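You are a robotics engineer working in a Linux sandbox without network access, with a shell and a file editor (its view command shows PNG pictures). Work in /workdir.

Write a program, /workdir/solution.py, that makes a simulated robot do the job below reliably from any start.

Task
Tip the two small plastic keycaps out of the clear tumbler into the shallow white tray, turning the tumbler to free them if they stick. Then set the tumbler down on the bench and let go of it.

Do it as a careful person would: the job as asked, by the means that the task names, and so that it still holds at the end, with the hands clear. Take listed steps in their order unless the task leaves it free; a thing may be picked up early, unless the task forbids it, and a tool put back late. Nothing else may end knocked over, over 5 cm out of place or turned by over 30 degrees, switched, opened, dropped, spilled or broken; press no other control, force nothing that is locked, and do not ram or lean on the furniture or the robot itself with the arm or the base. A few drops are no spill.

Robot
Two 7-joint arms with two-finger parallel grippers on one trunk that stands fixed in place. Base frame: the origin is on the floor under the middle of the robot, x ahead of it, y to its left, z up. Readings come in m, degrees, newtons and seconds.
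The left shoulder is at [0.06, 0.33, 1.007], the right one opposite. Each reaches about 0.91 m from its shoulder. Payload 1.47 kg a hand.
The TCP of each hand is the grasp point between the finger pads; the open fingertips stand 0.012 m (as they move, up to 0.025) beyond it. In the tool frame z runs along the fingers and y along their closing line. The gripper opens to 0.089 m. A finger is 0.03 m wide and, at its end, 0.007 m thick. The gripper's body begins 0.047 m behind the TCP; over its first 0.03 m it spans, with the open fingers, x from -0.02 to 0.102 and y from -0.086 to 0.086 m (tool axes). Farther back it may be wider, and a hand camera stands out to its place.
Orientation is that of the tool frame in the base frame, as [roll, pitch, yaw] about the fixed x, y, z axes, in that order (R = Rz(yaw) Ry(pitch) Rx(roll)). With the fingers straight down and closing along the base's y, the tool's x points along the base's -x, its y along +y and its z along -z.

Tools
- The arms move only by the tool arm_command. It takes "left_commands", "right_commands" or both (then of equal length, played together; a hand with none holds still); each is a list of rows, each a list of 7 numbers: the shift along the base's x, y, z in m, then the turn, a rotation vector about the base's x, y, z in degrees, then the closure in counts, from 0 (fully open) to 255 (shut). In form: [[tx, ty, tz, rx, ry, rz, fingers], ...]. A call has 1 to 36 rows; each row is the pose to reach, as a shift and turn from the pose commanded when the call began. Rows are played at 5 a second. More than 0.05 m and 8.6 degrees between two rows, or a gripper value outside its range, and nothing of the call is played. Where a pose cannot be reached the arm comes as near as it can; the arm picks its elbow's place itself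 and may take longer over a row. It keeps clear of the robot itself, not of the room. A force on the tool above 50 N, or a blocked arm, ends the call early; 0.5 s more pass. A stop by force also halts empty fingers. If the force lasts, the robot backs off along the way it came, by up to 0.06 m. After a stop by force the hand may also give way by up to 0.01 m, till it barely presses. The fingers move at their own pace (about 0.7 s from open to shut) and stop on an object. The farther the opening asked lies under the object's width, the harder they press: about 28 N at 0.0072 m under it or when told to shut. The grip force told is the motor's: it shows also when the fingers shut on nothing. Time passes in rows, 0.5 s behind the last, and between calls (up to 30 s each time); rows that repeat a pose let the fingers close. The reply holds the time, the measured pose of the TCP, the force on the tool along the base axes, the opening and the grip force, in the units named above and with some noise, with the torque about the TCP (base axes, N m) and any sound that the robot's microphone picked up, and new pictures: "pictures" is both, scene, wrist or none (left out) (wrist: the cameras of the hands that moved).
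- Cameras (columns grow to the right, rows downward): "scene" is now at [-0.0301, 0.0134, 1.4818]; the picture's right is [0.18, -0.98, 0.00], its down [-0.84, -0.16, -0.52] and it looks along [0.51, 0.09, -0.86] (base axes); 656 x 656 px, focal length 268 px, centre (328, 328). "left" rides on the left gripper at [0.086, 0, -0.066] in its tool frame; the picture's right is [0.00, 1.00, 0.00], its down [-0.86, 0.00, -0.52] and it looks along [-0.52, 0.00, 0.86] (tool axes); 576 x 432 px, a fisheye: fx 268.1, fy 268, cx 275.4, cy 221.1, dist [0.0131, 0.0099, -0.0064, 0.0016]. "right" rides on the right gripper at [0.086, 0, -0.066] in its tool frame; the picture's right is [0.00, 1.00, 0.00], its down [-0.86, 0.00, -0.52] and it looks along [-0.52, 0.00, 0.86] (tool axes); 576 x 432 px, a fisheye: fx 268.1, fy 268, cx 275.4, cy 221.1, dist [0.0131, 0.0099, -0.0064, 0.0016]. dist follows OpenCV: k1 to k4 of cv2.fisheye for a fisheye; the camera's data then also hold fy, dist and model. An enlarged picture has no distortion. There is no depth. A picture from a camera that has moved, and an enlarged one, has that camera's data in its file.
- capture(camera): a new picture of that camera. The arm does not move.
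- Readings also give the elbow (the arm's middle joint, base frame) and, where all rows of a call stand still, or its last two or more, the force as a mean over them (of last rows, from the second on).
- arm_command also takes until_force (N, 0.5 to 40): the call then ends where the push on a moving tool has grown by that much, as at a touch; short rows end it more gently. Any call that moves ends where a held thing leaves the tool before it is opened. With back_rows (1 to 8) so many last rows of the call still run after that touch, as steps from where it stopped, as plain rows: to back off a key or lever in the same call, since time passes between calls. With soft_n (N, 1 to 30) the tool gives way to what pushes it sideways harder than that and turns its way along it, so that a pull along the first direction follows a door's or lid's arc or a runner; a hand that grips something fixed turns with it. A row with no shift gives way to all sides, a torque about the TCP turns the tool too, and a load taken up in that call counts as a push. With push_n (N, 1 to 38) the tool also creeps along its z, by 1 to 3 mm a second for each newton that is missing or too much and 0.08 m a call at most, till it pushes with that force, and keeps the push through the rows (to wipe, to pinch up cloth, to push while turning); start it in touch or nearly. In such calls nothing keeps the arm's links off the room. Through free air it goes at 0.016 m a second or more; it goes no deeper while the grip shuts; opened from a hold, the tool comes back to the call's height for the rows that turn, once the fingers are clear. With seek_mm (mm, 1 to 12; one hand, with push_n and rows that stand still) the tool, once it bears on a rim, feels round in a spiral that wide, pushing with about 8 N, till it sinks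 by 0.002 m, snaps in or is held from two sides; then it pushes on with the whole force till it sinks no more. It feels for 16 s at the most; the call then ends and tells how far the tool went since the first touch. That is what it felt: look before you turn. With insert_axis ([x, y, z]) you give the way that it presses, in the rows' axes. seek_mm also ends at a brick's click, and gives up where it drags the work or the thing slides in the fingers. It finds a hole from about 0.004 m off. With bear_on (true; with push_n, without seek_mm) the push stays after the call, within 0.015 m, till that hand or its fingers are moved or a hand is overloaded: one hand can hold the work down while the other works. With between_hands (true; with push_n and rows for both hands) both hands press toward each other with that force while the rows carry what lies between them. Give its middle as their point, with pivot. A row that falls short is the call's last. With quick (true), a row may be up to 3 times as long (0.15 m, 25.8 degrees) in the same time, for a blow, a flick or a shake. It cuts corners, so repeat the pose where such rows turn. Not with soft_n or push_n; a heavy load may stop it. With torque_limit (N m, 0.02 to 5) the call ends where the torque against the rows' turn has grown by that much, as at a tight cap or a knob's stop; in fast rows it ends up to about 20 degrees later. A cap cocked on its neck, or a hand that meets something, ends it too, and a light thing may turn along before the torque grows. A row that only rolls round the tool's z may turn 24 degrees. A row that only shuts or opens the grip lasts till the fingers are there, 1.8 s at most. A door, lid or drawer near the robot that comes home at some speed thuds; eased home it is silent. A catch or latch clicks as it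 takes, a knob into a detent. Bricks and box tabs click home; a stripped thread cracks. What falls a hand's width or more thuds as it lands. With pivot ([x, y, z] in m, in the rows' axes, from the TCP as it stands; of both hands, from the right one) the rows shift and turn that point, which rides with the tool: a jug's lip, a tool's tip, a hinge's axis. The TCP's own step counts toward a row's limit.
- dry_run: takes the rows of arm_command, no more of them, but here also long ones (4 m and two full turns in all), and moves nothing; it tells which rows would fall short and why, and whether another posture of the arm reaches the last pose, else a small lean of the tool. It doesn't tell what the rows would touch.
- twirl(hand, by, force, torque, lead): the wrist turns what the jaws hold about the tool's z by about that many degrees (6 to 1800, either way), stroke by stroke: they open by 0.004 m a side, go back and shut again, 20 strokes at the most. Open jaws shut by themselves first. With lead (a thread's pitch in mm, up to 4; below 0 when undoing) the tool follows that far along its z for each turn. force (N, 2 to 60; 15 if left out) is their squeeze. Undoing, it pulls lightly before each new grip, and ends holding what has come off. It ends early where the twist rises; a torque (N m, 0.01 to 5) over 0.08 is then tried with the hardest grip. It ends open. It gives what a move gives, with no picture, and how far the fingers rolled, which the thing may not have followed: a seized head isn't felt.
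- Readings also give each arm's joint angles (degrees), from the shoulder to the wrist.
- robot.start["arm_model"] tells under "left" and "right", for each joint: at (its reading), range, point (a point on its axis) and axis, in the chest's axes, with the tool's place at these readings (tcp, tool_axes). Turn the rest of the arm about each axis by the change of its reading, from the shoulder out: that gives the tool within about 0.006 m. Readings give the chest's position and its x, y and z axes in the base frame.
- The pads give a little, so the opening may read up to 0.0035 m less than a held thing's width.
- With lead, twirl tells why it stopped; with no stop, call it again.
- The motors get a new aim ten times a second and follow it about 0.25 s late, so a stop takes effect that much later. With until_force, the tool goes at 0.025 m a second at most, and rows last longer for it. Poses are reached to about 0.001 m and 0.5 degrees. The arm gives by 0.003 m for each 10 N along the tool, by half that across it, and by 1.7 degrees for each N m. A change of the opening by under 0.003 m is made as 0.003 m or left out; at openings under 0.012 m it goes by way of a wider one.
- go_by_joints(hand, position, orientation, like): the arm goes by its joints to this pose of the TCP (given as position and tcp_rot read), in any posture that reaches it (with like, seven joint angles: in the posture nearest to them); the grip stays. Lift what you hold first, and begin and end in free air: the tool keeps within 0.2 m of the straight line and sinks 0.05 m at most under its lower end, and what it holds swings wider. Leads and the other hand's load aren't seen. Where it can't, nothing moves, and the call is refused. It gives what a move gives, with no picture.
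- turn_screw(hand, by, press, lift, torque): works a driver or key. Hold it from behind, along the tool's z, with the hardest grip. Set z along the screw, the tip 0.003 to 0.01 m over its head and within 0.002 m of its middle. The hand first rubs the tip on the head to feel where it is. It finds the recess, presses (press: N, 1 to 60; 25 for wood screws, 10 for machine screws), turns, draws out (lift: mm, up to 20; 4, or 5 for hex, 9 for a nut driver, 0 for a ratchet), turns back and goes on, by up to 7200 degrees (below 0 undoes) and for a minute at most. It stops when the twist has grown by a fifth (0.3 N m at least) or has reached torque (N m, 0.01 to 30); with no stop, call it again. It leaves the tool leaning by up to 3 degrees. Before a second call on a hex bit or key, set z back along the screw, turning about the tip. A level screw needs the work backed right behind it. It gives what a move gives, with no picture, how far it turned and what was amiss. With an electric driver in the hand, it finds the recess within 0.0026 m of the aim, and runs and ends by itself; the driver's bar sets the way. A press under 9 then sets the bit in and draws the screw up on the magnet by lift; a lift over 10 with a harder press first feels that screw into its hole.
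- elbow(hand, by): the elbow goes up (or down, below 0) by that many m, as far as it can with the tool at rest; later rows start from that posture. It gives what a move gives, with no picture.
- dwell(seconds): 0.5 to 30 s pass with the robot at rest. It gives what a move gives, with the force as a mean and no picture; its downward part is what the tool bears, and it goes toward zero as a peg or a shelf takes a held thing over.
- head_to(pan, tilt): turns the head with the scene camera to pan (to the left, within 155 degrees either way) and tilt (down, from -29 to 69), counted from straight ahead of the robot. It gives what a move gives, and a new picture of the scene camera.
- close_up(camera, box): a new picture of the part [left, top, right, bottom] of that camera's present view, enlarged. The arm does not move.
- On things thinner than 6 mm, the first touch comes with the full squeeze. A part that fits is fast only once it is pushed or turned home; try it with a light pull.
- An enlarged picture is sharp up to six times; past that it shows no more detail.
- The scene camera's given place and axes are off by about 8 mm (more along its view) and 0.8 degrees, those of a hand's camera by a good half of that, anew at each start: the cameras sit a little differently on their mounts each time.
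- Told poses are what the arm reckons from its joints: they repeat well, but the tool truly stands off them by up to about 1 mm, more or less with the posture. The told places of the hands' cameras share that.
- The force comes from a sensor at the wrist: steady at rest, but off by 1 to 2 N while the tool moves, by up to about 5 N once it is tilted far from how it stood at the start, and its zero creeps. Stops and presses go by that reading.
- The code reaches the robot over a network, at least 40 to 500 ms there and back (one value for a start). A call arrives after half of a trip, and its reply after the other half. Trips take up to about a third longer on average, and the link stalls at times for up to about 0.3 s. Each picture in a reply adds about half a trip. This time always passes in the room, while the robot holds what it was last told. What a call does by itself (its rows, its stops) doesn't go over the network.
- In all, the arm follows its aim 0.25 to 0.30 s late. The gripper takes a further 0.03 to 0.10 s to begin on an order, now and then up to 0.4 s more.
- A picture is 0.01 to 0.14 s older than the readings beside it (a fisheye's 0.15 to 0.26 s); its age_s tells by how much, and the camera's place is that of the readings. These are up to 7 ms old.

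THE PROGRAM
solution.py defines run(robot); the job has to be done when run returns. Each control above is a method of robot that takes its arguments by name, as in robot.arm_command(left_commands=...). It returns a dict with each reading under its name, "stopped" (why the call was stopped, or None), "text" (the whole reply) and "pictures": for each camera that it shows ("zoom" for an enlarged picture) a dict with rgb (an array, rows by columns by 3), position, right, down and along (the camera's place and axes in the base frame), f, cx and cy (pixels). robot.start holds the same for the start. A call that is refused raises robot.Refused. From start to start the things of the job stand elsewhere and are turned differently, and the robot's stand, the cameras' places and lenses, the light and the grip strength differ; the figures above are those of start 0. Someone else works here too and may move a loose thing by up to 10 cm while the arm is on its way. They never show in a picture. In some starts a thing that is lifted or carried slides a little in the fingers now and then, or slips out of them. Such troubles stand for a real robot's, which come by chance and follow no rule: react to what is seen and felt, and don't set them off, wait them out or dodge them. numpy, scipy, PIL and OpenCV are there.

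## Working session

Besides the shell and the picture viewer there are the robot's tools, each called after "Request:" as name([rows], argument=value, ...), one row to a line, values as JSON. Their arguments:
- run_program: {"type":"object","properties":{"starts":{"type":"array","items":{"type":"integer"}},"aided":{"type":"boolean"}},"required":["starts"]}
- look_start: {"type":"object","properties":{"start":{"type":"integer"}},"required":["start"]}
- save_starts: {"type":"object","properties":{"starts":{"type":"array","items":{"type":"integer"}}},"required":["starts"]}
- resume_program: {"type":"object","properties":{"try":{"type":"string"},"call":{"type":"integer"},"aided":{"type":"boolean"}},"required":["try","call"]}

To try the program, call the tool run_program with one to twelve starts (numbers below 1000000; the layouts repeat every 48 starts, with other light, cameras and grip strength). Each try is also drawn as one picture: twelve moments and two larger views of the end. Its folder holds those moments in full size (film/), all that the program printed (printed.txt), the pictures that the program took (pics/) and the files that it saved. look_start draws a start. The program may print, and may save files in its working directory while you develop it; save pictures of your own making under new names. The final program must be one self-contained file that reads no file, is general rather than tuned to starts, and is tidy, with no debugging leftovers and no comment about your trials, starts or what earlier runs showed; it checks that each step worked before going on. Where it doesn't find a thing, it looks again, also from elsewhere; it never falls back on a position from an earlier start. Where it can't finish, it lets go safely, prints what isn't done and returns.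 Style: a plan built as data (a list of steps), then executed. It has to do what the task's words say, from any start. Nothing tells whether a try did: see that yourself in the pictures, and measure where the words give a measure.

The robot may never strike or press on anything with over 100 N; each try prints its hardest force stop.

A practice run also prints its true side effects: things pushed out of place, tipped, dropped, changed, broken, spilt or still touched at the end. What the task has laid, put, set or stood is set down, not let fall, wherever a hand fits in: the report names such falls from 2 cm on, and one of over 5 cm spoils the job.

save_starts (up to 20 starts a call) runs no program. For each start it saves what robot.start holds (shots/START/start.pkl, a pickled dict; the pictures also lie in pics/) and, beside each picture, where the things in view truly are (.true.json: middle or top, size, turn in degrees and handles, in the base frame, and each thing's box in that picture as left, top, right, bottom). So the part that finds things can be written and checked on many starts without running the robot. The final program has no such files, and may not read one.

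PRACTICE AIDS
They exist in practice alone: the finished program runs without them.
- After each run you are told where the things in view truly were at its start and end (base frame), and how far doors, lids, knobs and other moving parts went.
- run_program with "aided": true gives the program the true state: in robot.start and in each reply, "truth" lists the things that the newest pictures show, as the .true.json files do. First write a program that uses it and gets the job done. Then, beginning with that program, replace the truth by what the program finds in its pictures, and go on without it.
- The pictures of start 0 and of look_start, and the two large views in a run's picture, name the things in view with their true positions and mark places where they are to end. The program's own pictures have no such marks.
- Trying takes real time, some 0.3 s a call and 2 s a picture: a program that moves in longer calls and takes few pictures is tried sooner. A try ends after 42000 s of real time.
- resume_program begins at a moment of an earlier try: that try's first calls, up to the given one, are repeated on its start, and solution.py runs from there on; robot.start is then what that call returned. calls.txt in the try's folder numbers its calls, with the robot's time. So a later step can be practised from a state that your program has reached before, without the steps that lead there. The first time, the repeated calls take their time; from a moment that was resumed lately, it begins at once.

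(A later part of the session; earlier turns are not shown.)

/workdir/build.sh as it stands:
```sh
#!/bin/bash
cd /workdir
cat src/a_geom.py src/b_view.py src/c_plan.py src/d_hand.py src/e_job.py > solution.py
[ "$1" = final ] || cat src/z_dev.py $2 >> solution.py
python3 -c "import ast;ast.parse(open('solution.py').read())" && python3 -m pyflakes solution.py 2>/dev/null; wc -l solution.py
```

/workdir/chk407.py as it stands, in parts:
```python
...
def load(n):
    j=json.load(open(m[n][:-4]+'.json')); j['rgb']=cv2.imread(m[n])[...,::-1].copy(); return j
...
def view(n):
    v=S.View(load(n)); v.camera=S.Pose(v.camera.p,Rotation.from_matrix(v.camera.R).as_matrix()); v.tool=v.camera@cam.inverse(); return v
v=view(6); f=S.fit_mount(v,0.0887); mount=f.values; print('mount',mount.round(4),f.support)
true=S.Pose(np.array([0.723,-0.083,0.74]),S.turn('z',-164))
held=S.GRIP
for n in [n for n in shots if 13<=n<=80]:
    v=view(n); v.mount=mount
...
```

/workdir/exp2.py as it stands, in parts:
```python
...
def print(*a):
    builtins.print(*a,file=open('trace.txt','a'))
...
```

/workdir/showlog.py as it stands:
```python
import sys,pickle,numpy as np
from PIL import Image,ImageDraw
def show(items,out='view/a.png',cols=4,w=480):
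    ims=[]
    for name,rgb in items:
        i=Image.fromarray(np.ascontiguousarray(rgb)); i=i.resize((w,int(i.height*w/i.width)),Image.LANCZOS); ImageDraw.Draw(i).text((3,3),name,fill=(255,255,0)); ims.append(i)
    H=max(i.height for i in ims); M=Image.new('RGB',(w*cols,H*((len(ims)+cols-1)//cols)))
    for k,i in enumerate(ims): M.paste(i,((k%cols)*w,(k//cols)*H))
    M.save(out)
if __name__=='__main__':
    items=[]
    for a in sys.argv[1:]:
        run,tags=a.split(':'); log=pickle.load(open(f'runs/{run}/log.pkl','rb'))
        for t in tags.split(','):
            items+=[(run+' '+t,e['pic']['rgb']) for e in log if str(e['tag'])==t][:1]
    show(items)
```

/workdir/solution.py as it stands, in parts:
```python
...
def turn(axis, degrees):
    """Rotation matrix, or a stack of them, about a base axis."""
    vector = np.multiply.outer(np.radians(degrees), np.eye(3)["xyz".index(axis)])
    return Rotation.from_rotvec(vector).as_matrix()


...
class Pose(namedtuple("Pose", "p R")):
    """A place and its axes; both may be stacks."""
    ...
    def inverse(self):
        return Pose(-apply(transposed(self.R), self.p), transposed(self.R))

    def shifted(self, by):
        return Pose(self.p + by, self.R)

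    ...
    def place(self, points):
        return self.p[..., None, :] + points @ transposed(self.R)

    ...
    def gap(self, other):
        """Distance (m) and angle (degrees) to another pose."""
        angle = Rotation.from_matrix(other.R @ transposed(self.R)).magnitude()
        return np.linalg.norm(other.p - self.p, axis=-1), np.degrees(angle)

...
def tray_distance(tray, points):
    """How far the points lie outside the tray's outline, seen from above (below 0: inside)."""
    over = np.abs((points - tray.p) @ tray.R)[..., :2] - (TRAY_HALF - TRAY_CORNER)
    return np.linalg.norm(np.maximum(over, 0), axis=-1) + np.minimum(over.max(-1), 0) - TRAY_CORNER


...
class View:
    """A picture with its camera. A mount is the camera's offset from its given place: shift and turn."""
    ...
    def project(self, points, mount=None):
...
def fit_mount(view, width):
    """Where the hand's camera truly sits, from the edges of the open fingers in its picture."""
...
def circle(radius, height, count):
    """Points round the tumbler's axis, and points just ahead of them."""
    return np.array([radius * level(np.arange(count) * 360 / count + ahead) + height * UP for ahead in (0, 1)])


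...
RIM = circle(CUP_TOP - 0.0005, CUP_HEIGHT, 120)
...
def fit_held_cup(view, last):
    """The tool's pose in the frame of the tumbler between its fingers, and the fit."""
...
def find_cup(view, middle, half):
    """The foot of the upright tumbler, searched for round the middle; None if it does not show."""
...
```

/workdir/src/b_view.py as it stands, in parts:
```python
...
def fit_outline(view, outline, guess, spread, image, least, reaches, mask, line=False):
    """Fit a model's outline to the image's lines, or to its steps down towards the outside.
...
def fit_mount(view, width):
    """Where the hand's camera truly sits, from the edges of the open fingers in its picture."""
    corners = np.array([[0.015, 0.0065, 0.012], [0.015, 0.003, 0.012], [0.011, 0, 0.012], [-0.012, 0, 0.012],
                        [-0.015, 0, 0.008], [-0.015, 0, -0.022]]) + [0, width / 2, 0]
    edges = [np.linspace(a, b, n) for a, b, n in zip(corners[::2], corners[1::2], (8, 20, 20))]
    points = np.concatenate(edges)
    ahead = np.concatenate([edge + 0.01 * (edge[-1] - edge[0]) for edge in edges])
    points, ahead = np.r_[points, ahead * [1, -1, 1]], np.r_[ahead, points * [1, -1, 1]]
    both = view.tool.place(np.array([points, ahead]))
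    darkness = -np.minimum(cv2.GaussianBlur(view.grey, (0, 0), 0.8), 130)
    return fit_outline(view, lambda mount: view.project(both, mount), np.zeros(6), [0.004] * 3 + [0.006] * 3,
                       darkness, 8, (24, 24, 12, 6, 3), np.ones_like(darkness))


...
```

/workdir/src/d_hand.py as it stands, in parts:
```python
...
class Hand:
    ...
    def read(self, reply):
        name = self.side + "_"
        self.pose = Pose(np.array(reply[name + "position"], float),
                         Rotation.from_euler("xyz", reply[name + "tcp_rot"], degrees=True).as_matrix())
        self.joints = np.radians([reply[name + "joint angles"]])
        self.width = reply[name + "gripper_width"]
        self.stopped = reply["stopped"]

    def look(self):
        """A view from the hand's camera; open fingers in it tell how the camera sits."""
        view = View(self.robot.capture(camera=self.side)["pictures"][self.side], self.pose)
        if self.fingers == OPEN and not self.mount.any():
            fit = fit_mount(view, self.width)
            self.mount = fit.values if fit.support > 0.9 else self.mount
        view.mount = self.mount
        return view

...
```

Request:
run_program(starts=[38,39,40,41,42,43,44,45,46,47])

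```text
start 38: the program ran to its end; ended at 151 s after 128 calls; force stops 0; side effects: none; picture: runs/023_start38/film.png
truly, at the start (base frame, m): tumbler middle [0.7, 0.12, 0.786], turned 180.0 degrees; weighing tray middle [0.882, 0.011, 0.747], turned -59.0 degrees
truly, at the end (base frame, m): tumbler middle [0.7, 0.12, 0.786], turned -178.0 degrees; weighing tray middle [0.882, 0.011, 0.747], turned -59.0 degrees; spare keycap middle [0.864, 0.021, 0.751], turned -40.0 degrees; spare keycap middle [0.879, 0.029, 0.751], turned 156.0 degrees
truly, parts that move: charger lid turns from 0 (shut) to 110 (open) degrees: -0 at the start, -0 to -0 on the way, -0 at the end; small computer's power button slides from 0 (shut) to 2 (open) mm: -0 at the start, -0 to -0 on the way, -0 at the end; ink pad lid turns from 0 (shut) to 178 (open) degrees: 178 at the start, 178 to 178 on the way, 178 at the end
Done: both keycaps lie in the tray and the tumbler stands on the bench.

start 39: the program ran to its end; ended at 152 s after 111 calls; force stops 0; side effects: none; picture: runs/023_start39/film.png
truly, at the start (base frame, m): tumbler middle [0.7, 0.12, 0.786], turned 180.0 degrees; weighing tray middle [0.651, -0.165, 0.747], turned -120.0 degrees
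truly, at the end (base frame, m): tumbler middle [0.701, 0.118, 0.786], turned -175.0 degrees; weighing tray middle [0.651, -0.165, 0.747], turned -120.0 degrees; spare keycap middle [0.655, -0.162, 0.751], turned 156.0 degrees; spare keycap middle [0.639, -0.165, 0.751], turned 151.0 degrees
truly, parts that move: small computer's power button slides from 0 (shut) to 2 (open) mm: -0 at the start, -0 to -0 on the way, -0 at the end; ink pad lid turns from 0 (shut) to 178 (open) degrees: 178 at the start, 178 to 178 on the way, 178 at the end; charger lid turns from 0 (shut) to 110 (open) degrees: -0 at the start, -0 to -0 on the way, -0 at the end
Done: both keycaps lie in the tray and the tumbler stands on the bench.

start 40: the program ran to its end; ended at 122 s after 87 calls; force stops 0; side effects: none; picture: runs/023_start40/film.png
truly, at the start (base frame, m): tumbler middle [0.7, 0.12, 0.786], turned 180.0 degrees; weighing tray middle [0.827, 0.114, 0.747], turned -117.0 degrees
truly, at the end (base frame, m): tumbler middle [0.701, 0.12, 0.786], turned -177.0 degrees; weighing tray middle [0.826, 0.112, 0.747], turned -117.0 degrees; spare keycap middle [0.842, 0.135, 0.751], turned 162.0 degrees; spare keycap middle [0.835, 0.123, 0.751], turned 176.0 degrees
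truly, parts that move: charger lid turns from 0 (shut) to 110 (open) degrees: -0 at the start, -0 to -0 on the way, -0 at the end; small computer's power button slides from 0 (shut) to 2 (open) mm: -0 at the start, -0 to -0 on the way, -0 at the end
Done: both keycaps lie in the tray and the tumbler stands on the bench.

start 41: the program ran to its end; ended at 157 s after 107 calls; force stops 0; side effects: none; picture: runs/023_start41/film.png
truly, at the start (base frame, m): tumbler middle [0.7, 0.12, 0.786], turned 180.0 degrees; weighing tray middle [0.661, -0.151, 0.747], turned -125.0 degrees
truly, at the end (base frame, m): tumbler middle [0.699, 0.119, 0.786], turned -177.0 degrees; weighing tray middle [0.661, -0.151, 0.747], turned -125.0 degrees; spare keycap middle [0.661, -0.161, 0.751], turned 158.0 degrees; spare keycap middle [0.66, -0.137, 0.749], turned 163.0 degrees
truly, parts that move: small computer's power button slides from 0 (shut) to 2 (open) mm: -0 at the start, -0 to -0 on the way, -0 at the end; ink pad lid turns from 0 (shut) to 178 (open) degrees: 178 at the start, 178 to 178 on the way, 178 at the end; charger lid turns from 0 (shut) to 110 (open) degrees: -0 at the start, -0 to -0 on the way, -0 at the end
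Done: both keycaps lie in the tray and the tumbler stands on the bench.

start 42: the program ran to its end; ended at 123 s after 94 calls; force stops 0; side effects: none; picture: runs/023_start42/film.png
truly, at the start (base frame, m): tumbler middle [0.7, 0.12, 0.786], turned 180.0 degrees; weighing tray middle [0.889, 0.06, 0.747], turned -148.0 degrees
truly, at the end (base frame, m): tumbler middle [0.7, 0.12, 0.786], turned -176.0 degrees; weighing tray middle [0.889, 0.06, 0.747], turned -148.0 degrees; spare keycap middle [0.874, 0.075, 0.749], turned -109.0 degrees; spare keycap middle [0.866, 0.053, 0.749], turned -109.0 degrees
truly, parts that move: charger lid turns from 0 (shut) to 110 (open) degrees: -0 at the start, -0 to -0 on the way, -0 at the end; small computer's power button slides from 0 (shut) to 2 (open) mm: -0 at the start, -0 to -0 on the way, -0 at the end; ink pad lid turns from 0 (shut) to 178 (open) degrees: 178 at the start, 178 to 178 on the way, 178 at the end
Done: both keycaps lie in the tray and the tumbler stands on the bench.

start 43: the program ran to its end; ended at 150 s after 99 calls; force stops 0; side effects: none; picture: runs/023_start43/film.png
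truly, at the start (base frame, m): tumbler middle [0.7, 0.12, 0.786], turned 180.0 degrees; weighing tray middle [0.822, -0.033, 0.747], turned -111.0 degrees
truly, at the end (base frame, m): tumbler middle [0.7, 0.12, 0.786], turned 176.0 degrees; weighing tray middle [0.822, -0.033, 0.747], turned -111.0 degrees; spare keycap middle [0.785, -0.054, 0.751], turned 103.0 degrees; spare keycap middle [0.819, -0.044, 0.751], turned 178.0 degrees
truly, parts that move: charger lid turns from 0 (shut) to 110 (open) degrees: -0 at the start, -0 to -0 on the way, -0 at the end; small computer's power button slides from 0 (shut) to 2 (open) mm: -0 at the start, -0 to -0 on the way, -0 at the end; ink pad lid turns from 0 (shut) to 178 (open) degrees: 178 at the start, 178 to 178 on the way, 178 at the end
Done: both keycaps lie in the tray and the tumbler stands on the bench.

start 44: the program ran to its end; ended at 159 s after 107 calls; force stops 0; side effects: none; picture: runs/023_start44/film.png
truly, at the start (base frame, m): tumbler middle [0.7, 0.17, 0.786], turned 180.0 degrees; weighing tray middle [0.599, -0.201, 0.747], turned -27.0 degrees
truly, at the end (base frame, m): tumbler middle [0.7, 0.169, 0.786], turned 180.0 degrees; weighing tray middle [0.599, -0.201, 0.747], turned -27.0 degrees; spare keycap middle [0.596, -0.196, 0.751], turned -46.0 degrees; spare keycap middle [0.599, -0.208, 0.751], turned -44.0 degrees
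truly, parts that move: charger lid turns from 0 (shut) to 110 (open) degrees: -0 at the start, -0 to -0 on the way, -0 at the end
Done: both keycaps lie in the tray and the tumbler stands on the bench.

start 45: the program ran to its end; ended at 116 s after 86 calls; force stops 0; side effects: none; picture: runs/023_start45/film.png
truly, at the start (base frame, m): tumbler middle [0.75, 0.17, 0.786], turned 180.0 degrees; weighing tray middle [0.612, 0.006, 0.747], turned -115.0 degrees
truly, at the end (base frame, m): tumbler middle [0.75, 0.169, 0.786], turned 179.0 degrees; weighing tray middle [0.612, 0.006, 0.747], turned -115.0 degrees; spare keycap middle [0.607, 0.011, 0.751], turned -177.0 degrees; spare keycap middle [0.61, -0.004, 0.751], turned -143.0 degrees
truly, parts that move: charger lid turns from 0 (shut) to 110 (open) degrees: -0 at the start, -0 to -0 on the way, -0 at the end; small computer's power button slides from 0 (shut) to 2 (open) mm: -0 at the start, -0 to -0 on the way, -0 at the end
Done: both keycaps lie in the tray and the tumbler stands on the bench.

start 46: the program ran to its end; ended at 130 s after 90 calls; force stops 0; side effects: none; picture: runs/023_start46/film.png
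truly, at the start (base frame, m): tumbler middle [0.75, 0.12, 0.786], turned 180.0 degrees; weighing tray middle [0.89, 0.108, 0.747], turned 84.0 degrees
truly, at the end (base frame, m): tumbler middle [0.75, 0.121, 0.786], turned -179.0 degrees; weighing tray middle [0.89, 0.108, 0.747], turned 84.0 degrees; spare keycap middle [0.895, 0.079, 0.749], turned 29.0 degrees; spare keycap middle [0.872, 0.108, 0.749], turned 80.0 degrees
truly, parts that move: charger lid turns from 0 (shut) to 110 (open) degrees: -0 at the start, -0 to -0 on the way, -0 at the end; small computer's power button slides from 0 (shut) to 2 (open) mm: -0 at the start, -0 to -0 on the way, -0 at the end; ink pad lid turns from 0 (shut) to 178 (open) degrees: 178 at the start, 178 to 178 on the way, 178 at the end
Done: both keycaps lie in the tray and the tumbler stands on the bench.

start 47: the program ran to its end; ended at 164 s after 111 calls; force stops 0; side effects: none; picture: runs/023_start47/film.png
truly, at the start (base frame, m): tumbler middle [0.75, 0.07, 0.786], turned 180.0 degrees; weighing tray middle [0.705, -0.315, 0.747], turned 75.0 degrees
truly, at the end (base frame, m): tumbler middle [0.749, 0.071, 0.786], turned 180.0 degrees; weighing tray middle [0.705, -0.315, 0.747], turned 75.0 degrees; spare keycap middle [0.683, -0.331, 0.749], turned -51.0 degrees; spare keycap middle [0.712, -0.325, 0.749], turned -115.0 degrees
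truly, parts that move: charger lid turns from 0 (shut) to 110 (open) degrees: -0 at the start, -0 to -0 on the way, -0 at the end; small computer's power button slides from 0 (shut) to 2 (open) mm: -0 at the start, -0 to -0 on the way, -0 at the end; ink pad lid turns from 0 (shut) to 178 (open) degrees: 178 at the start, 178 to 178 on the way, 178 at the end
Could not come down to it: the tumbler is not where it was.
Done: both keycaps lie in the tray and the tumbler stands on the bench.
```

```bash
cd /workdir && cmp solution.py runs/023_start47/solution.py && echo same && cat > chk23.py <<'EOF'
import sys,json,glob,cv2,numpy as np
import solution as S
from scipy.spatial.transform import Rotation
E={38:((.882,.011,-59),(.864,.021),(.879,.029)),39:((.651,-.165,-120),(.655,-.162),(.639,-.165)),40:((.826,.112,-117),(.842,.135),(.835,.123)),
41:((.661,-.151,-125),(.661,-.161),(.66,-.137)),42:((.889,.06,-148),(.874,.075),(.866,.053)),43:((.822,-.033,-111),(.785,-.054),(.819,-.044)),
44:((.599,-.201,-27),(.596,-.196),(.599,-.208)),45:((.612,.006,-115),(.607,.011),(.61,-.004)),46:((.89,.108,84),(.895,.079),(.872,.108)),47:((.705,-.315,75),(.683,-.331),(.712,-.325))}
for s,(t,*c) in E.items():
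    tray=S.Pose(np.array([t[0],t[1],.74]),S.turn('z',t[2]))
    print(s,'cap middle inside outer edge by mm',(-1000*S.tray_distance(tray,np.c_[np.array(c),[.75,.75]])).round())
a=np.radians(31.2)
cam=S.Pose(np.array([0.086,0,-0.066]),np.array([[0,1,0],[-np.cos(a),0,-np.sin(a)],[-np.sin(a),0,np.cos(a)]]).T)
for d in sorted(glob.glob('runs/02[23]_start*')):
    calls=[l.split() for l in open(d+'/calls.txt')]; shots=[(int(c[0]),c[3]) for c in calls if c[3] in('capture','head_to','close_up')]
    files=[f for f in sorted(glob.glob(d+'/pics/*.png')) if '/000_' not in f]
    mount=None; held=S.GRIP; out=[]; sides=set()
    for (n,k),f in zip(shots,files):
        if k!='capture': continue
        j=json.load(open(f[:-4]+'.json')); j['rgb']=cv2.imread(f)[...,::-1].copy()
        v=S.View(j); v.camera=S.Pose(v.camera.p,Rotation.from_matrix(v.camera.R).as_matrix()); v.tool=v.camera@cam.inverse(); sides.add(f.split('_')[-1][:-4])
        if mount is None: mount=S.fit_mount(v,0.0887).values
        v.mount=mount
        h,fit=S.fit_held_cup(v,held)
        if fit.support>0.75:
            held=h; g=h.gap(S.GRIP); out.append((n,g[0]*1000,g[1]))
    out=np.array(out)
    print(d[5:],sides,'calls',len(calls),'joint moves',sum(c[3]=='go_by_joints' for c in calls),'first held %.1f mm'%out[0,1],'max %.1f mm %.1f deg'%(out[:,1].max(),out[:,2].max()),'last %.1f %.1f'%tuple(out[-1,1:]))
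EOF
python3 chk23.py; sed -n 1,26p runs/023_start47/calls.txt
```

```text
same
38 cap middle inside outer edge by mm [37. 41.]
39 cap middle inside outer edge by mm [46. 37.]
40 cap middle inside outer edge by mm [40. 44.]
41 cap middle inside outer edge by mm [42. 39.]
42 cap middle inside outer edge by mm [27. 41.]
43 cap middle inside outer edge by mm [20. 46.]
44 cap middle inside outer edge by mm [44. 41.]
45 cap middle inside outer edge by mm [41. 45.]
46 cap middle inside outer edge by mm [39. 30.]
47 cap middle inside outer edge by mm [30. 38.]
022_start390 {'right'} calls 112 joint moves 2 first held 2.0 mm max 7.3 mm 2.6 deg last 7.0 0.9
022_start393 {'right'} calls 95 joint moves 2 first held 2.5 mm max 4.3 mm 1.4 deg last 4.3 1.2
022_start397 {'left'} calls 91 joint moves 2 first held 2.1 mm max 3.9 mm 2.9 deg last 3.8 2.2
022_start401 {'right'} calls 99 joint moves 2 first held 1.5 mm max 2.0 mm 1.1 deg last 1.5 0.7
022_start407 {'left'} calls 95 joint moves 2 first held 1.3 mm max 1.7 mm 1.3 deg last 1.1 0.6
022_start410 {'left'} calls 82 joint moves 2 first held 1.5 mm max 2.2 mm 1.1 deg last 1.5 0.5
022_start415 {'right'} calls 95 joint moves 2 first held 1.2 mm max 2.9 mm 3.1 deg last 2.7 2.9
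022_start417 {'right'} calls 90 joint moves 2 first held 0.7 mm max 0.8 mm 0.3 deg last 0.8 0.1
023_start38 {'left'} calls 128 joint moves 2 first held 1.7 mm max 12.2 mm 4.1 deg last 12.2 4.1
023_start39 {'right'} calls 111 joint moves 2 first held 2.5 mm max 7.1 mm 2.8 deg last 6.2 1.5
023_start40 {'left'} calls 87 joint moves 2 first held 0.9 mm max 6.3 mm 4.6 deg last 6.3 4.5
023_start41 {'right'} calls 107 joint moves 2 first held 2.7 mm max 16.4 mm 7.6 deg last 15.4 2.3
023_start42 {'left'} calls 94 joint moves 2 first held 1.7 mm max 8.5 mm 4.0 deg last 8.4 3.8
023_start43 {'right'} calls 99 joint moves 2 first held 0.6 mm max 1.2 mm 1.5 deg last 1.1 1.5
023_start44 {'right'} calls 107 joint moves 2 first held 1.5 mm max 1.8 mm 1.2 deg last 1.5 1.1
023_start45 {'left'} calls 86 joint moves 2 first held 2.3 mm max 2.4 mm 1.3 deg last 1.5 0.5
023_start46 {'left'} calls 90 joint moves 2 first held 1.8 mm max 2.2 mm 2.1 deg last 1.5 1.3
023_start47 {'right'} calls 111 joint moves 4 first held 1.3 mm max 1.5 mm 1.0 deg last 1.4 0.5
1 3.6 s arm_command
2 7.1 s arm_command
3 8.3 s head_to
4 8.6 s close_up
5 16.7 s go_by_joints
6 16.8 s capture
7 19.4 s arm_command
8 19.5 s capture
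9 21.3 s arm_command
10 26.8 s go_by_joints
11 27.9 s head_to
12 28.1 s close_up
13 36.3 s go_by_joints
14 36.5 s capture
15 38.5 s arm_command
16 38.6 s capture
17 40.4 s arm_command
18 40.5 s capture
19 42.9 s arm_command
20 44.4 s arm_command
21 44.5 s capture
22 46.4 s arm_command
23 46.6 s capture
24 47.4 s dry_run
25 48.9 s arm_command
26 49.0 s capture
```

```bash
cd /workdir && cat > ends23.py <<'EOF'
import glob,cv2
from showlog import show
show([(d.split('start')[1],cv2.imread(sorted(glob.glob(d+'/pics/*_zoom.png'))[-1])[...,::-1].copy()) for d in sorted(glob.glob('runs/023_start*'))],w=320)
EOF
python3 ends23.py && cp view/a.png view/ends23.png
```

```text
(no output)
```

View /workdir/view/ends23.png

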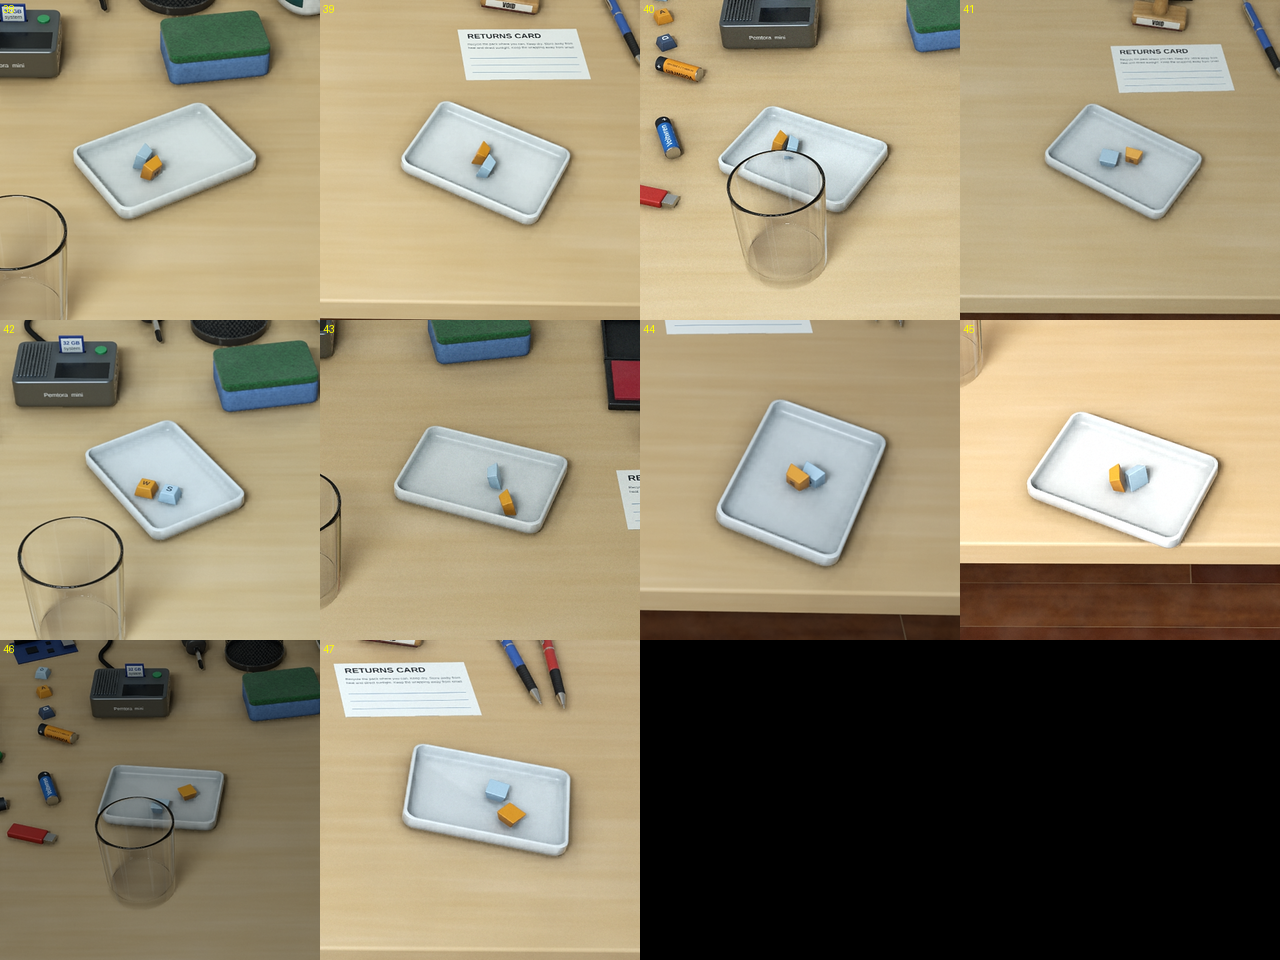

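```bash
cd /workdir && cat > chk47.py <<'EOF'
import json,glob,cv2,numpy as np
import solution as S
from scipy.spatial.transform import Rotation
from showlog import show
d='runs/023_start47'
a=np.radians(31.2)
cam=S.Pose(np.array([0.086,0,-0.066]),np.array([[0,1,0],[-np.cos(a),0,-np.sin(a)],[-np.sin(a),0,np.cos(a)]]).T)
calls=[l.split() for l in open(d+'/calls.txt')]; shots=[int(c[0]) for c in calls if c[3] in('capture','head_to','close_up')]
m=dict(zip(shots,[f for f in sorted(glob.glob(d+'/pics/*.png')) if '/000_' not in f]))
true=np.array([.75,.07,.74]); ims=[]
for n in (6,8,14,16,18):
    j=json.load(open(m[n][:-4]+'.json')); j['rgb']=cv2.imread(m[n])[...,::-1].copy()
    v=S.View(j); v.camera=S.Pose(v.camera.p,Rotation.from_matrix(v.camera.R).as_matrix()); v.tool=v.camera@cam.inverse()
    f=S.fit_mount(v,0.0887)
    r=[]
    for mt in (np.zeros(6),f.values):
        v.mount=mt; c=S.find_cup(v,true,0.18); r.append(None if c is None else ((c-true)*1000).round(1))
    print(n,'mount',f.values.round(4),'support %.2f'%f.support,'error without / with mount',*r)
    im=j['rgb'].copy()
    if c is not None:
        for p in v.project(c+S.RIM[0,::4]): cv2.circle(im,tuple(int(x) for x in p),1,(255,0,0),-1)
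    ims.append((str(n),im))
show(ims[:4],w=400)
EOF
python3 chk47.py; cp view/a.png view/s47.png
```

```text
6 mount [ 0.002  -0.0053  0.0129  0.0026  0.0018  0.0014] support 0.95 error without / with mount [-14.7   6.5   6.2] [-2.8  1.1  0.6]
8 mount [ 0.002  -0.0054  0.0126  0.0026  0.0014  0.0006] support 0.99 error without / with mount [-14.2   6.2   6.5] [-2.5  1.   0.9]
14 mount [ 0.002  -0.0053  0.0127  0.0027  0.0016  0.001 ] support 0.99 error without / with mount [-14.1   7.1   6.3] [-2.3  1.7  0.9]
16 mount [ 0.002  -0.0054  0.0127  0.0026  0.0014  0.0006] support 0.99 error without / with mount [-14.4   6.    6.1] [-2.7  0.7  0.5]
18 mount [ 0.002  -0.0056  0.0124  0.0024  0.0012  0.0012] support 1.00 error without / with mount [-13.8   5.3   5.5] [-2.3  0.2 -0. ]
```

View /workdir/view/s47.png

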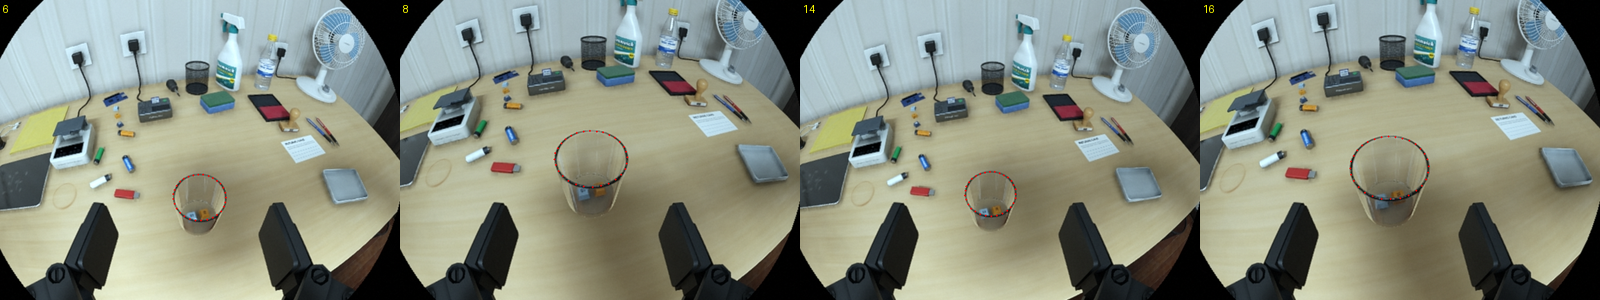

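```bash
cd /workdir && cat > chkm.py <<'EOF'
import json,glob,cv2,numpy as np,sys
import solution as S
from scipy.spatial.transform import Rotation
a=np.radians(31.2)
cam=S.Pose(np.array([0.086,0,-0.066]),np.array([[0,1,0],[-np.cos(a),0,-np.sin(a)],[-np.sin(a),0,np.cos(a)]]).T)
def views(d,k=3):
    fs=[f for f in sorted(glob.glob(d+'/pics/*.png')) if '/000_' not in f and ('left' in f or 'right' in f)][:k]
    out=[]
    for f in fs:
        j=json.load(open(f[:-4]+'.json')); j['rgb']=cv2.imread(f)[...,::-1].copy()
        v=S.View(j); v.camera=S.Pose(v.camera.p,Rotation.from_matrix(v.camera.R).as_matrix()); v.tool=v.camera@cam.inverse(); out.append(v)
    return out
rng=np.random.default_rng(0)
if __name__=='__main__':
    vs=views('runs/023_start47')
    for v in vs:
        t=v.tool; r=[]
        for _ in range(12):
            v.tool=t@S.Pose(rng.normal(0,.0002,3),Rotation.from_rotvec(rng.normal(0,.001,3)).as_matrix())
            r.append(S.fit_mount(v,0.0887).support)
        print('47, tiny changes of the tool pose: support',np.round(r,2))
    res=[]
    for d in sorted(glob.glob('runs/02[23]_start*')):
        vs=views(d); m0=S.fit_mount(vs[1],0.0887).values; cams=[v.camera for v in vs]
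        print(d[5:],'true offset mm',(m0[:3]*1000).round(1))
        for _ in range(14):
            off=rng.normal(0,0.0075,3); ok=[]; err=None
            for v,c in zip(vs,cams):
                v.camera=c.shifted(c.R@(m0[:3]-off)); f=S.fit_mount(v,0.0887); ok.append(f.support>0.9)
                if ok[-1] and err is None: err=np.linalg.norm(f.values[:3]-off)
            res.append((np.linalg.norm(off),ok[0],any(ok),np.nan if err is None else err))
    res=np.array(res,float)
    for lo,hi in ((0,.008),(.008,.012),(.012,.016),(.016,.02),(.02,.04)):
        s=res[(res[:,0]>=lo)&(res[:,0]<hi)]; print(lo,hi,len(s),'first look ok %.2f any ok %.2f worst err %.1f mm'%(s[:,1].mean(),s[:,2].mean(),np.nanmax(s[:,3])*1000))
EOF
time python3 chkm.py
```

```text
47, tiny changes of the tool pose: support [0.93 0.94 0.95 0.93 0.94 0.96 0.93 0.94 0.94 0.93 0.94 0.93]
47, tiny changes of the tool pose: support [0.97 0.99 0.97 0.98 0.97 0.98 0.99 0.98 0.99 0.99 0.98 0.98]
47, tiny changes of the tool pose: support [0.96 1.   0.98 0.96 0.98 1.   0.99 0.97 0.96 0.98 0.97 0.96]
022_start390 true offset mm [ 2.7  0.7 -1.2]
022_start393 true offset mm [0.6 2.1 7. ]
022_start397 true offset mm [-4.8 -0.6  7.6]
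022_start401 true offset mm [-1.5  0.7 -4.1]
022_start407 true offset mm [7.6 3.1 3.6]
022_start410 true offset mm [ 2.9 -1.9 -0.6]
022_start415 true offset mm [-2.6 -4.  -0.4]
022_start417 true offset mm [-0.1 -0.2  0.8]
023_start38 true offset mm [-1.  -6.  -0.8]
023_start39 true offset mm [-3.   4.4 -3.2]
023_start40 true offset mm [-2.6 -3.8  2.1]
023_start41 true offset mm [-2.3 -1.2  4.8]
023_start42 true offset mm [-3.5 -1.7 -1.4]
023_start43 true offset mm [-2.2 -0.4 -7.2]
023_start44 true offset mm [0.2 0.1 3.6]
023_start45 true offset mm [-9.  -6.3 -2.6]
023_start46 true offset mm [ 1.7 -2.2  2.4]
023_start47 true offset mm [ 2.  -5.4 12.6]
0 0.008 61 first look ok 1.00 any ok 1.00 worst err 0.6 mm
0.008 0.012 88 first look ok 1.00 any ok 1.00 worst err 0.7 mm
0.012 0.016 56 first look ok 0.86 any ok 0.95 worst err 2.2 mm
0.016 0.02 32 first look ok 0.53 any ok 0.72 worst err 0.9 mm
0.02 0.04 15 first look ok 0.20 any ok 0.20 worst err 0.6 mm
real	0m9.643s
user	0m9.397s
sys	0m0.133s
```

```bash
cd /workdir && cp solution.py final_b.py && rm -rf src_v3 && cp -r src src_v3 && python3 - <<'EOF'
import re
p='src/b_view.py'; s=open(p).read()
old='''    return fit_outline(view, lambda mount: view.project(both, mount), np.zeros(6), [0.004] * 3 + [0.006] * 3,
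                       darkness, 8, (24, 24, 12, 6, 3), np.ones_like(darkness))
'''
new='''    guesses = 0.01 * np.r_[np.zeros((1, 6)), np.eye(3, 6), -np.eye(3, 6)]
    fits = (fit_outline(view, lambda mount: view.project(both, mount), guess, [0.004] * 3 + [0.006] * 3,
                        darkness, 8, (24, 24, 12, 6, 3), np.ones_like(darkness)) for guess in guesses)
    return next((fit.values for fit in fits if fit.support > 0.9), np.zeros(6))
'''
assert old in s; s=s.replace(old,new)
old='''"""Where the hand's camera truly sits, from the edges of the open fingers in its picture."""'''
new='''"""Where the hand's camera truly sits, from the edges of the open fingers in its picture; zeros if unclear."""'''
assert old in s; s=s.replace(old,new); open(p,'w').write(s)
p='src/d_hand.py'; s=open(p).read()
old='''            fit = fit_mount(view, self.width)
            self.mount = fit.values if fit.support > 0.9 else self.mount
'''
assert old in s; s=s.replace(old,'''            self.mount = fit_mount(view, self.width)
'''); open(p,'w').write(s)
EOF
./build.sh final && diff final_b.py solution.py; cat > chkm2.py <<'EOF'
from chkm import *
import final_b as B
res=[]
for d in sorted(glob.glob('runs/01[89]_start*')+glob.glob('runs/02[23]_start*')):
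    try: vs=views(d)
    except Exception as e: continue
    if len(vs)<3: continue
    f0=B.fit_mount(vs[1],0.0887)
    if f0.support<0.95: print('skip',d); continue
    m0=f0.values; cams=[v.camera for v in vs]
    assert np.allclose(S.fit_mount(vs[1],0.0887),m0)
    pt=vs[0].tool.place(np.array([[0,0,0.0],[0.03,0,0.10]]))
    for _ in range(16):
        off=rng.normal(0,0.0085,3); v,c=vs[0],cams[0]
        v.camera=c; ref=v.project(pt,m0)
        v.camera=c.shifted(c.R@(m0[:3]-off)); m=S.fit_mount(v,0.0887); fb=B.fit_mount(v,0.0887)
        res.append((np.linalg.norm(off),fb.support>0.9,m.any(),np.linalg.norm(m[:3]-off) if m.any() else np.nan,np.abs(v.project(pt,m)-ref).max() if m.any() else np.nan))
res=np.array(res,float)
for lo,hi in ((0,.008),(.008,.012),(.012,.016),(.016,.02),(.02,.04)):
    s=res[(res[:,0]>=lo)&(res[:,0]<hi)]; print(lo,hi,len(s),'first look ok: old %.2f new %.2f; err median %.1f worst %.1f mm; worst px %.1f'%(s[:,1].mean(),s[:,2].mean(),np.nanmedian(s[:,3])*1000,np.nanmax(s[:,3])*1000,np.nanmax(s[:,4])))
EOF
time python3 chkm2.py
```

```text
1157 solution.py
266c266
<     """Where the hand's camera truly sits, from the edges of the open fingers in its picture."""
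---
>     """Where the hand's camera truly sits, from the edges of the open fingers in its picture; zeros if unclear."""
275,276c275,278
<     return fit_outline(view, lambda mount: view.project(both, mount), np.zeros(6), [0.004] * 3 + [0.006] * 3,
<                        darkness, 8, (24, 24, 12, 6, 3), np.ones_like(darkness))
---
>     guesses = 0.01 * np.r_[np.zeros((1, 6)), np.eye(3, 6), -np.eye(3, 6)]
>     fits = (fit_outline(view, lambda mount: view.project(both, mount), guess, [0.004] * 3 + [0.006] * 3,
>                         darkness, 8, (24, 24, 12, 6, 3), np.ones_like(darkness)) for guess in guesses)
>     return next((fit.values for fit in fits if fit.support > 0.9), np.zeros(6))
719,720c721
<             fit = fit_mount(view, self.width)
<             self.mount = fit.values if fit.support > 0.9 else self.mount
---
>             self.mount = fit_mount(view, self.width)
skip runs/019_start305
skip runs/022_start410
0 0.008 85 first look ok: old 0.98 new 1.00; err median 0.3 worst 1.1 mm; worst px 1.9
0.008 0.012 149 first look ok: old 0.96 new 0.99; err median 0.4 worst 1.2 mm; worst px 1.9
0.012 0.016 148 first look ok: old 0.82 new 0.99; err median 0.4 worst 1.3 mm; worst px 2.0
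0.016 0.02 82 first look ok: old 0.57 new 0.99; err median 0.5 worst 1.4 mm; worst px 2.0
0.02 0.04 80 first look ok: old 0.23 new 0.72; err median 0.5 worst 0.9 mm; worst px 1.1
real	0m18.993s
user	0m17.883s
sys	0m0.137s
```

```bash
cd /workdir && sed -e 's/import solution as S/import final_b as S/' -e 's/022_start407/023_start40/' -e "s/\[0.723,-0.083,0.74\]/[0.827,0.114,0.74]/" -e "s/'z',-164/'z',-117/" -e 's/13<=n<=80/13<=n<=74/' chk407.py > chk40.py && python3 chk40.py
```

```text
dict_keys(['position', 'right', 'down', 'along', 'f', 'cx', 'cy', 'fy', 'dist', 'model', 'age_s'])
mount [-0.0026 -0.0037  0.0022  0.0015  0.      0.001 ] 1.0
13 tilt 1 tray [-4.4  2.2 -0.1] 0.1 sup 0.90 seen 0.42 hand clr 9.6 (40) glass clr -2.3 held [-1.   0.  -0.4] 0.8
15 tilt 1 tray [0. 0. 0.] 0.0 sup 0.00 seen 0.00 hand clr 45.5 (40) glass clr 33.8 held [-0.7  0.2 -0.5] 0.7
18 tilt 1 tray [0. 0. 0.] 0.0 sup 0.00 seen 0.00 hand clr 40.3 (8) glass clr 20.9 held [-0.8  0.1 -0.5] 0.6
20 tilt 1 tray [0. 0. 0.] 0.0 sup 0.00 seen 0.00 hand clr 40.4 (8) glass clr 19.6 held [-0.8  0.1 -0.5] 0.8
22 tilt 1 tray [0. 0. 0.] 0.0 sup 0.00 seen 0.00 hand clr 42.0 (8) glass clr 19.7 held [-0.6  0.  -0.6] 1.0
24 tilt 9 tray [-0.2 -0.  -0. ] -0.2 sup 1.00 seen 0.13 hand clr 46.7 (0) glass clr 23.1 held [-1.1  0.2 -1. ] 1.3
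26 tilt 25 tray [0.2 1.4 0. ] -0.1 sup 1.00 seen 0.34 hand clr 45.0 (0) glass clr 25.3 held [-1.3  0.3 -0.8] 1.0
29 tilt 34 tray [ 0.2  0.7 -0. ] -0.2 sup 1.00 seen 0.44 hand clr 44.7 (0) glass clr 26.8 held [-1.4  0.3 -0.8] 1.0
31 tilt 46 tray [ 0.1  0.2 -0. ] -0.2 sup 1.00 seen 0.53 hand clr 38.8 (0) glass clr 22.3 held [-1.2  0.4 -0.9] 1.3
33 tilt 59 tray [ 0.3 -0.1 -0.1] -0.2 sup 0.95 seen 0.62 hand clr 28.1 (0) glass clr 26.4 held [-1.1  0.4 -1. ] 1.4
35 tilt 74 tray [-0.9 -0.9 -0.1] 1.3 sup 0.73 seen 0.41 hand clr 15.9 (0) glass clr 12.3 held [-1.1  0.1 -1. ] 1.5
37 tilt 86 tray [ 0.8 -0.4 -0. ] -0.4 sup 0.58 seen 0.33 hand clr 8.8 (16) glass clr 6.0 held [-1.1  0.2 -1. ] 1.4
39 tilt 92 tray [-0.4  0.2 -0.2] 2.4 sup 0.48 seen 0.29 hand clr 2.4 (16) glass clr 2.1 held [-1.   0.1 -1.1] 1.6
41 tilt 95 tray [-0.3  0.1 -0.2] 2.4 sup 0.55 seen 0.29 hand clr 1.5 (16) glass clr 1.4 held [-0.9  0.1 -1.1] 1.7
43 tilt 98 tray [-0.2  0.1 -0.3] 2.2 sup 0.59 seen 0.29 hand clr 4.2 (16) glass clr 1.8 held [-0.5  0.  -1.2] 2.1
45 tilt 101 tray [ 0.1 -0.1 -0.3] 2.3 sup 0.60 seen 0.30 hand clr 7.0 (16) glass clr 2.3 held [-0.5  0.1 -1.2] 2.1
47 tilt 104 tray [ 1.1 -0.5 -0. ] 0.2 sup 0.42 seen 0.33 hand clr 9.0 (16) glass clr 1.5 held [-1.1  0.3 -1. ] 1.5
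49 tilt 107 tray [ 1.2 -0.6 -0. ] -0.5 sup 0.58 seen 0.36 hand clr 11.3 (34) glass clr 2.1 held [-1.4  0.2 -0.9] 1.1
51 tilt 108 tray [ 1.3 -0.8 -0. ] -0.5 sup 0.59 seen 0.37 hand clr 8.1 (34) glass clr 2.1 held [-2.  -0.2 -0.6] 0.7
53 tilt 112 tray [ 0.9  0.8 -0.1] -0.6 sup 0.51 seen 0.39 hand clr 3.9 (34) glass clr 2.1 held [-2.   0.1 -0.6] 0.3
56 tilt 98 tray [ 0.8  2.4 -0.2] 1.6 sup 0.67 seen 0.36 hand clr 24.5 (16) glass clr 22.1 held [-0.6  0.1 -1.2] 1.9
58 tilt 76 tray [ 0.2  0.9 -0.1] 1.1 sup 0.72 seen 0.39 hand clr 25.1 (0) glass clr 20.6 held [-1.   0.2 -1. ] 1.5
60 tilt 58 tray [-1.2 -3.2 -0.1] -0.4 sup 0.97 seen 0.61 hand clr 28.3 (0) glass clr 27.3 held [-1.   0.2 -1. ] 1.5
62 tilt 46 tray [-0.7 -2.4 -0.1] -0.3 sup 1.00 seen 0.52 hand clr 39.3 (0) glass clr 22.6 held [-1.1  0.2 -1. ] 1.4
64 tilt 34 tray [-1.2 -1.7 -0. ] -0.3 sup 1.00 seen 0.43 hand clr 44.8 (0) glass clr 27.1 held [-1.1  0.3 -0.9] 1.3
66 tilt 25 tray [-0.8 -1.7 -0. ] -0.2 sup 1.00 seen 0.31 hand clr 46.1 (0) glass clr 26.3 held [-1.3  0.3 -0.9] 1.0
68 tilt 9 tray [-1.9 -2.4 -0. ] 0.4 sup 1.00 seen 0.11 hand clr 47.6 (0) glass clr 23.7 held [-1.1  0.2 -1. ] 1.2
70 tilt 2 tray [0. 0. 0.] 0.0 sup 0.00 seen 0.00 hand clr 43.9 (8) glass clr 22.6 held [-1.   0.1 -1.1] 1.5
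72 tilt 2 tray [0. 0. 0.] 0.0 sup 0.00 seen 0.00 hand clr 43.3 (8) glass clr 23.2 held [-0.9  0.1 -1. ] 1.5
74 tilt 2 tray [0. 0. 0.] 0.0 sup 0.00 seen 0.00 hand clr 42.7 (8) glass clr 23.1 held [-1.   0.2 -1.1] 1.4
```

Request:
run_program(starts=[47])

```text
start 47: the program ran to its end; ended at 144 s after 103 calls; force stops 0; side effects: none; picture: runs/024_start47/film.png
truly, at the start (base frame, m): tumbler middle [0.75, 0.07, 0.786], turned 180.0 degrees; weighing tray middle [0.705, -0.315, 0.747], turned 75.0 degrees
truly, at the end (base frame, m): tumbler middle [0.749, 0.07, 0.786], turned 179.0 degrees; weighing tray middle [0.705, -0.315, 0.747], turned 75.0 degrees; spare keycap middle [0.693, -0.332, 0.749], turned -155.0 degrees; spare keycap middle [0.722, -0.32, 0.749], turned -120.0 degrees
truly, parts that move: charger lid turns from 0 (shut) to 110 (open) degrees: -0 at the start, -0 to -0 on the way, -0 at the end; small computer's power button slides from 0 (shut) to 2 (open) mm: -0 at the start, -0 to -0 on the way, -0 at the end; ink pad lid turns from 0 (shut) to 178 (open) degrees: 178 at the start, 178 to 178 on the way, 178 at the end
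Done: both keycaps lie in the tray and the tumbler stands on the bench.
```

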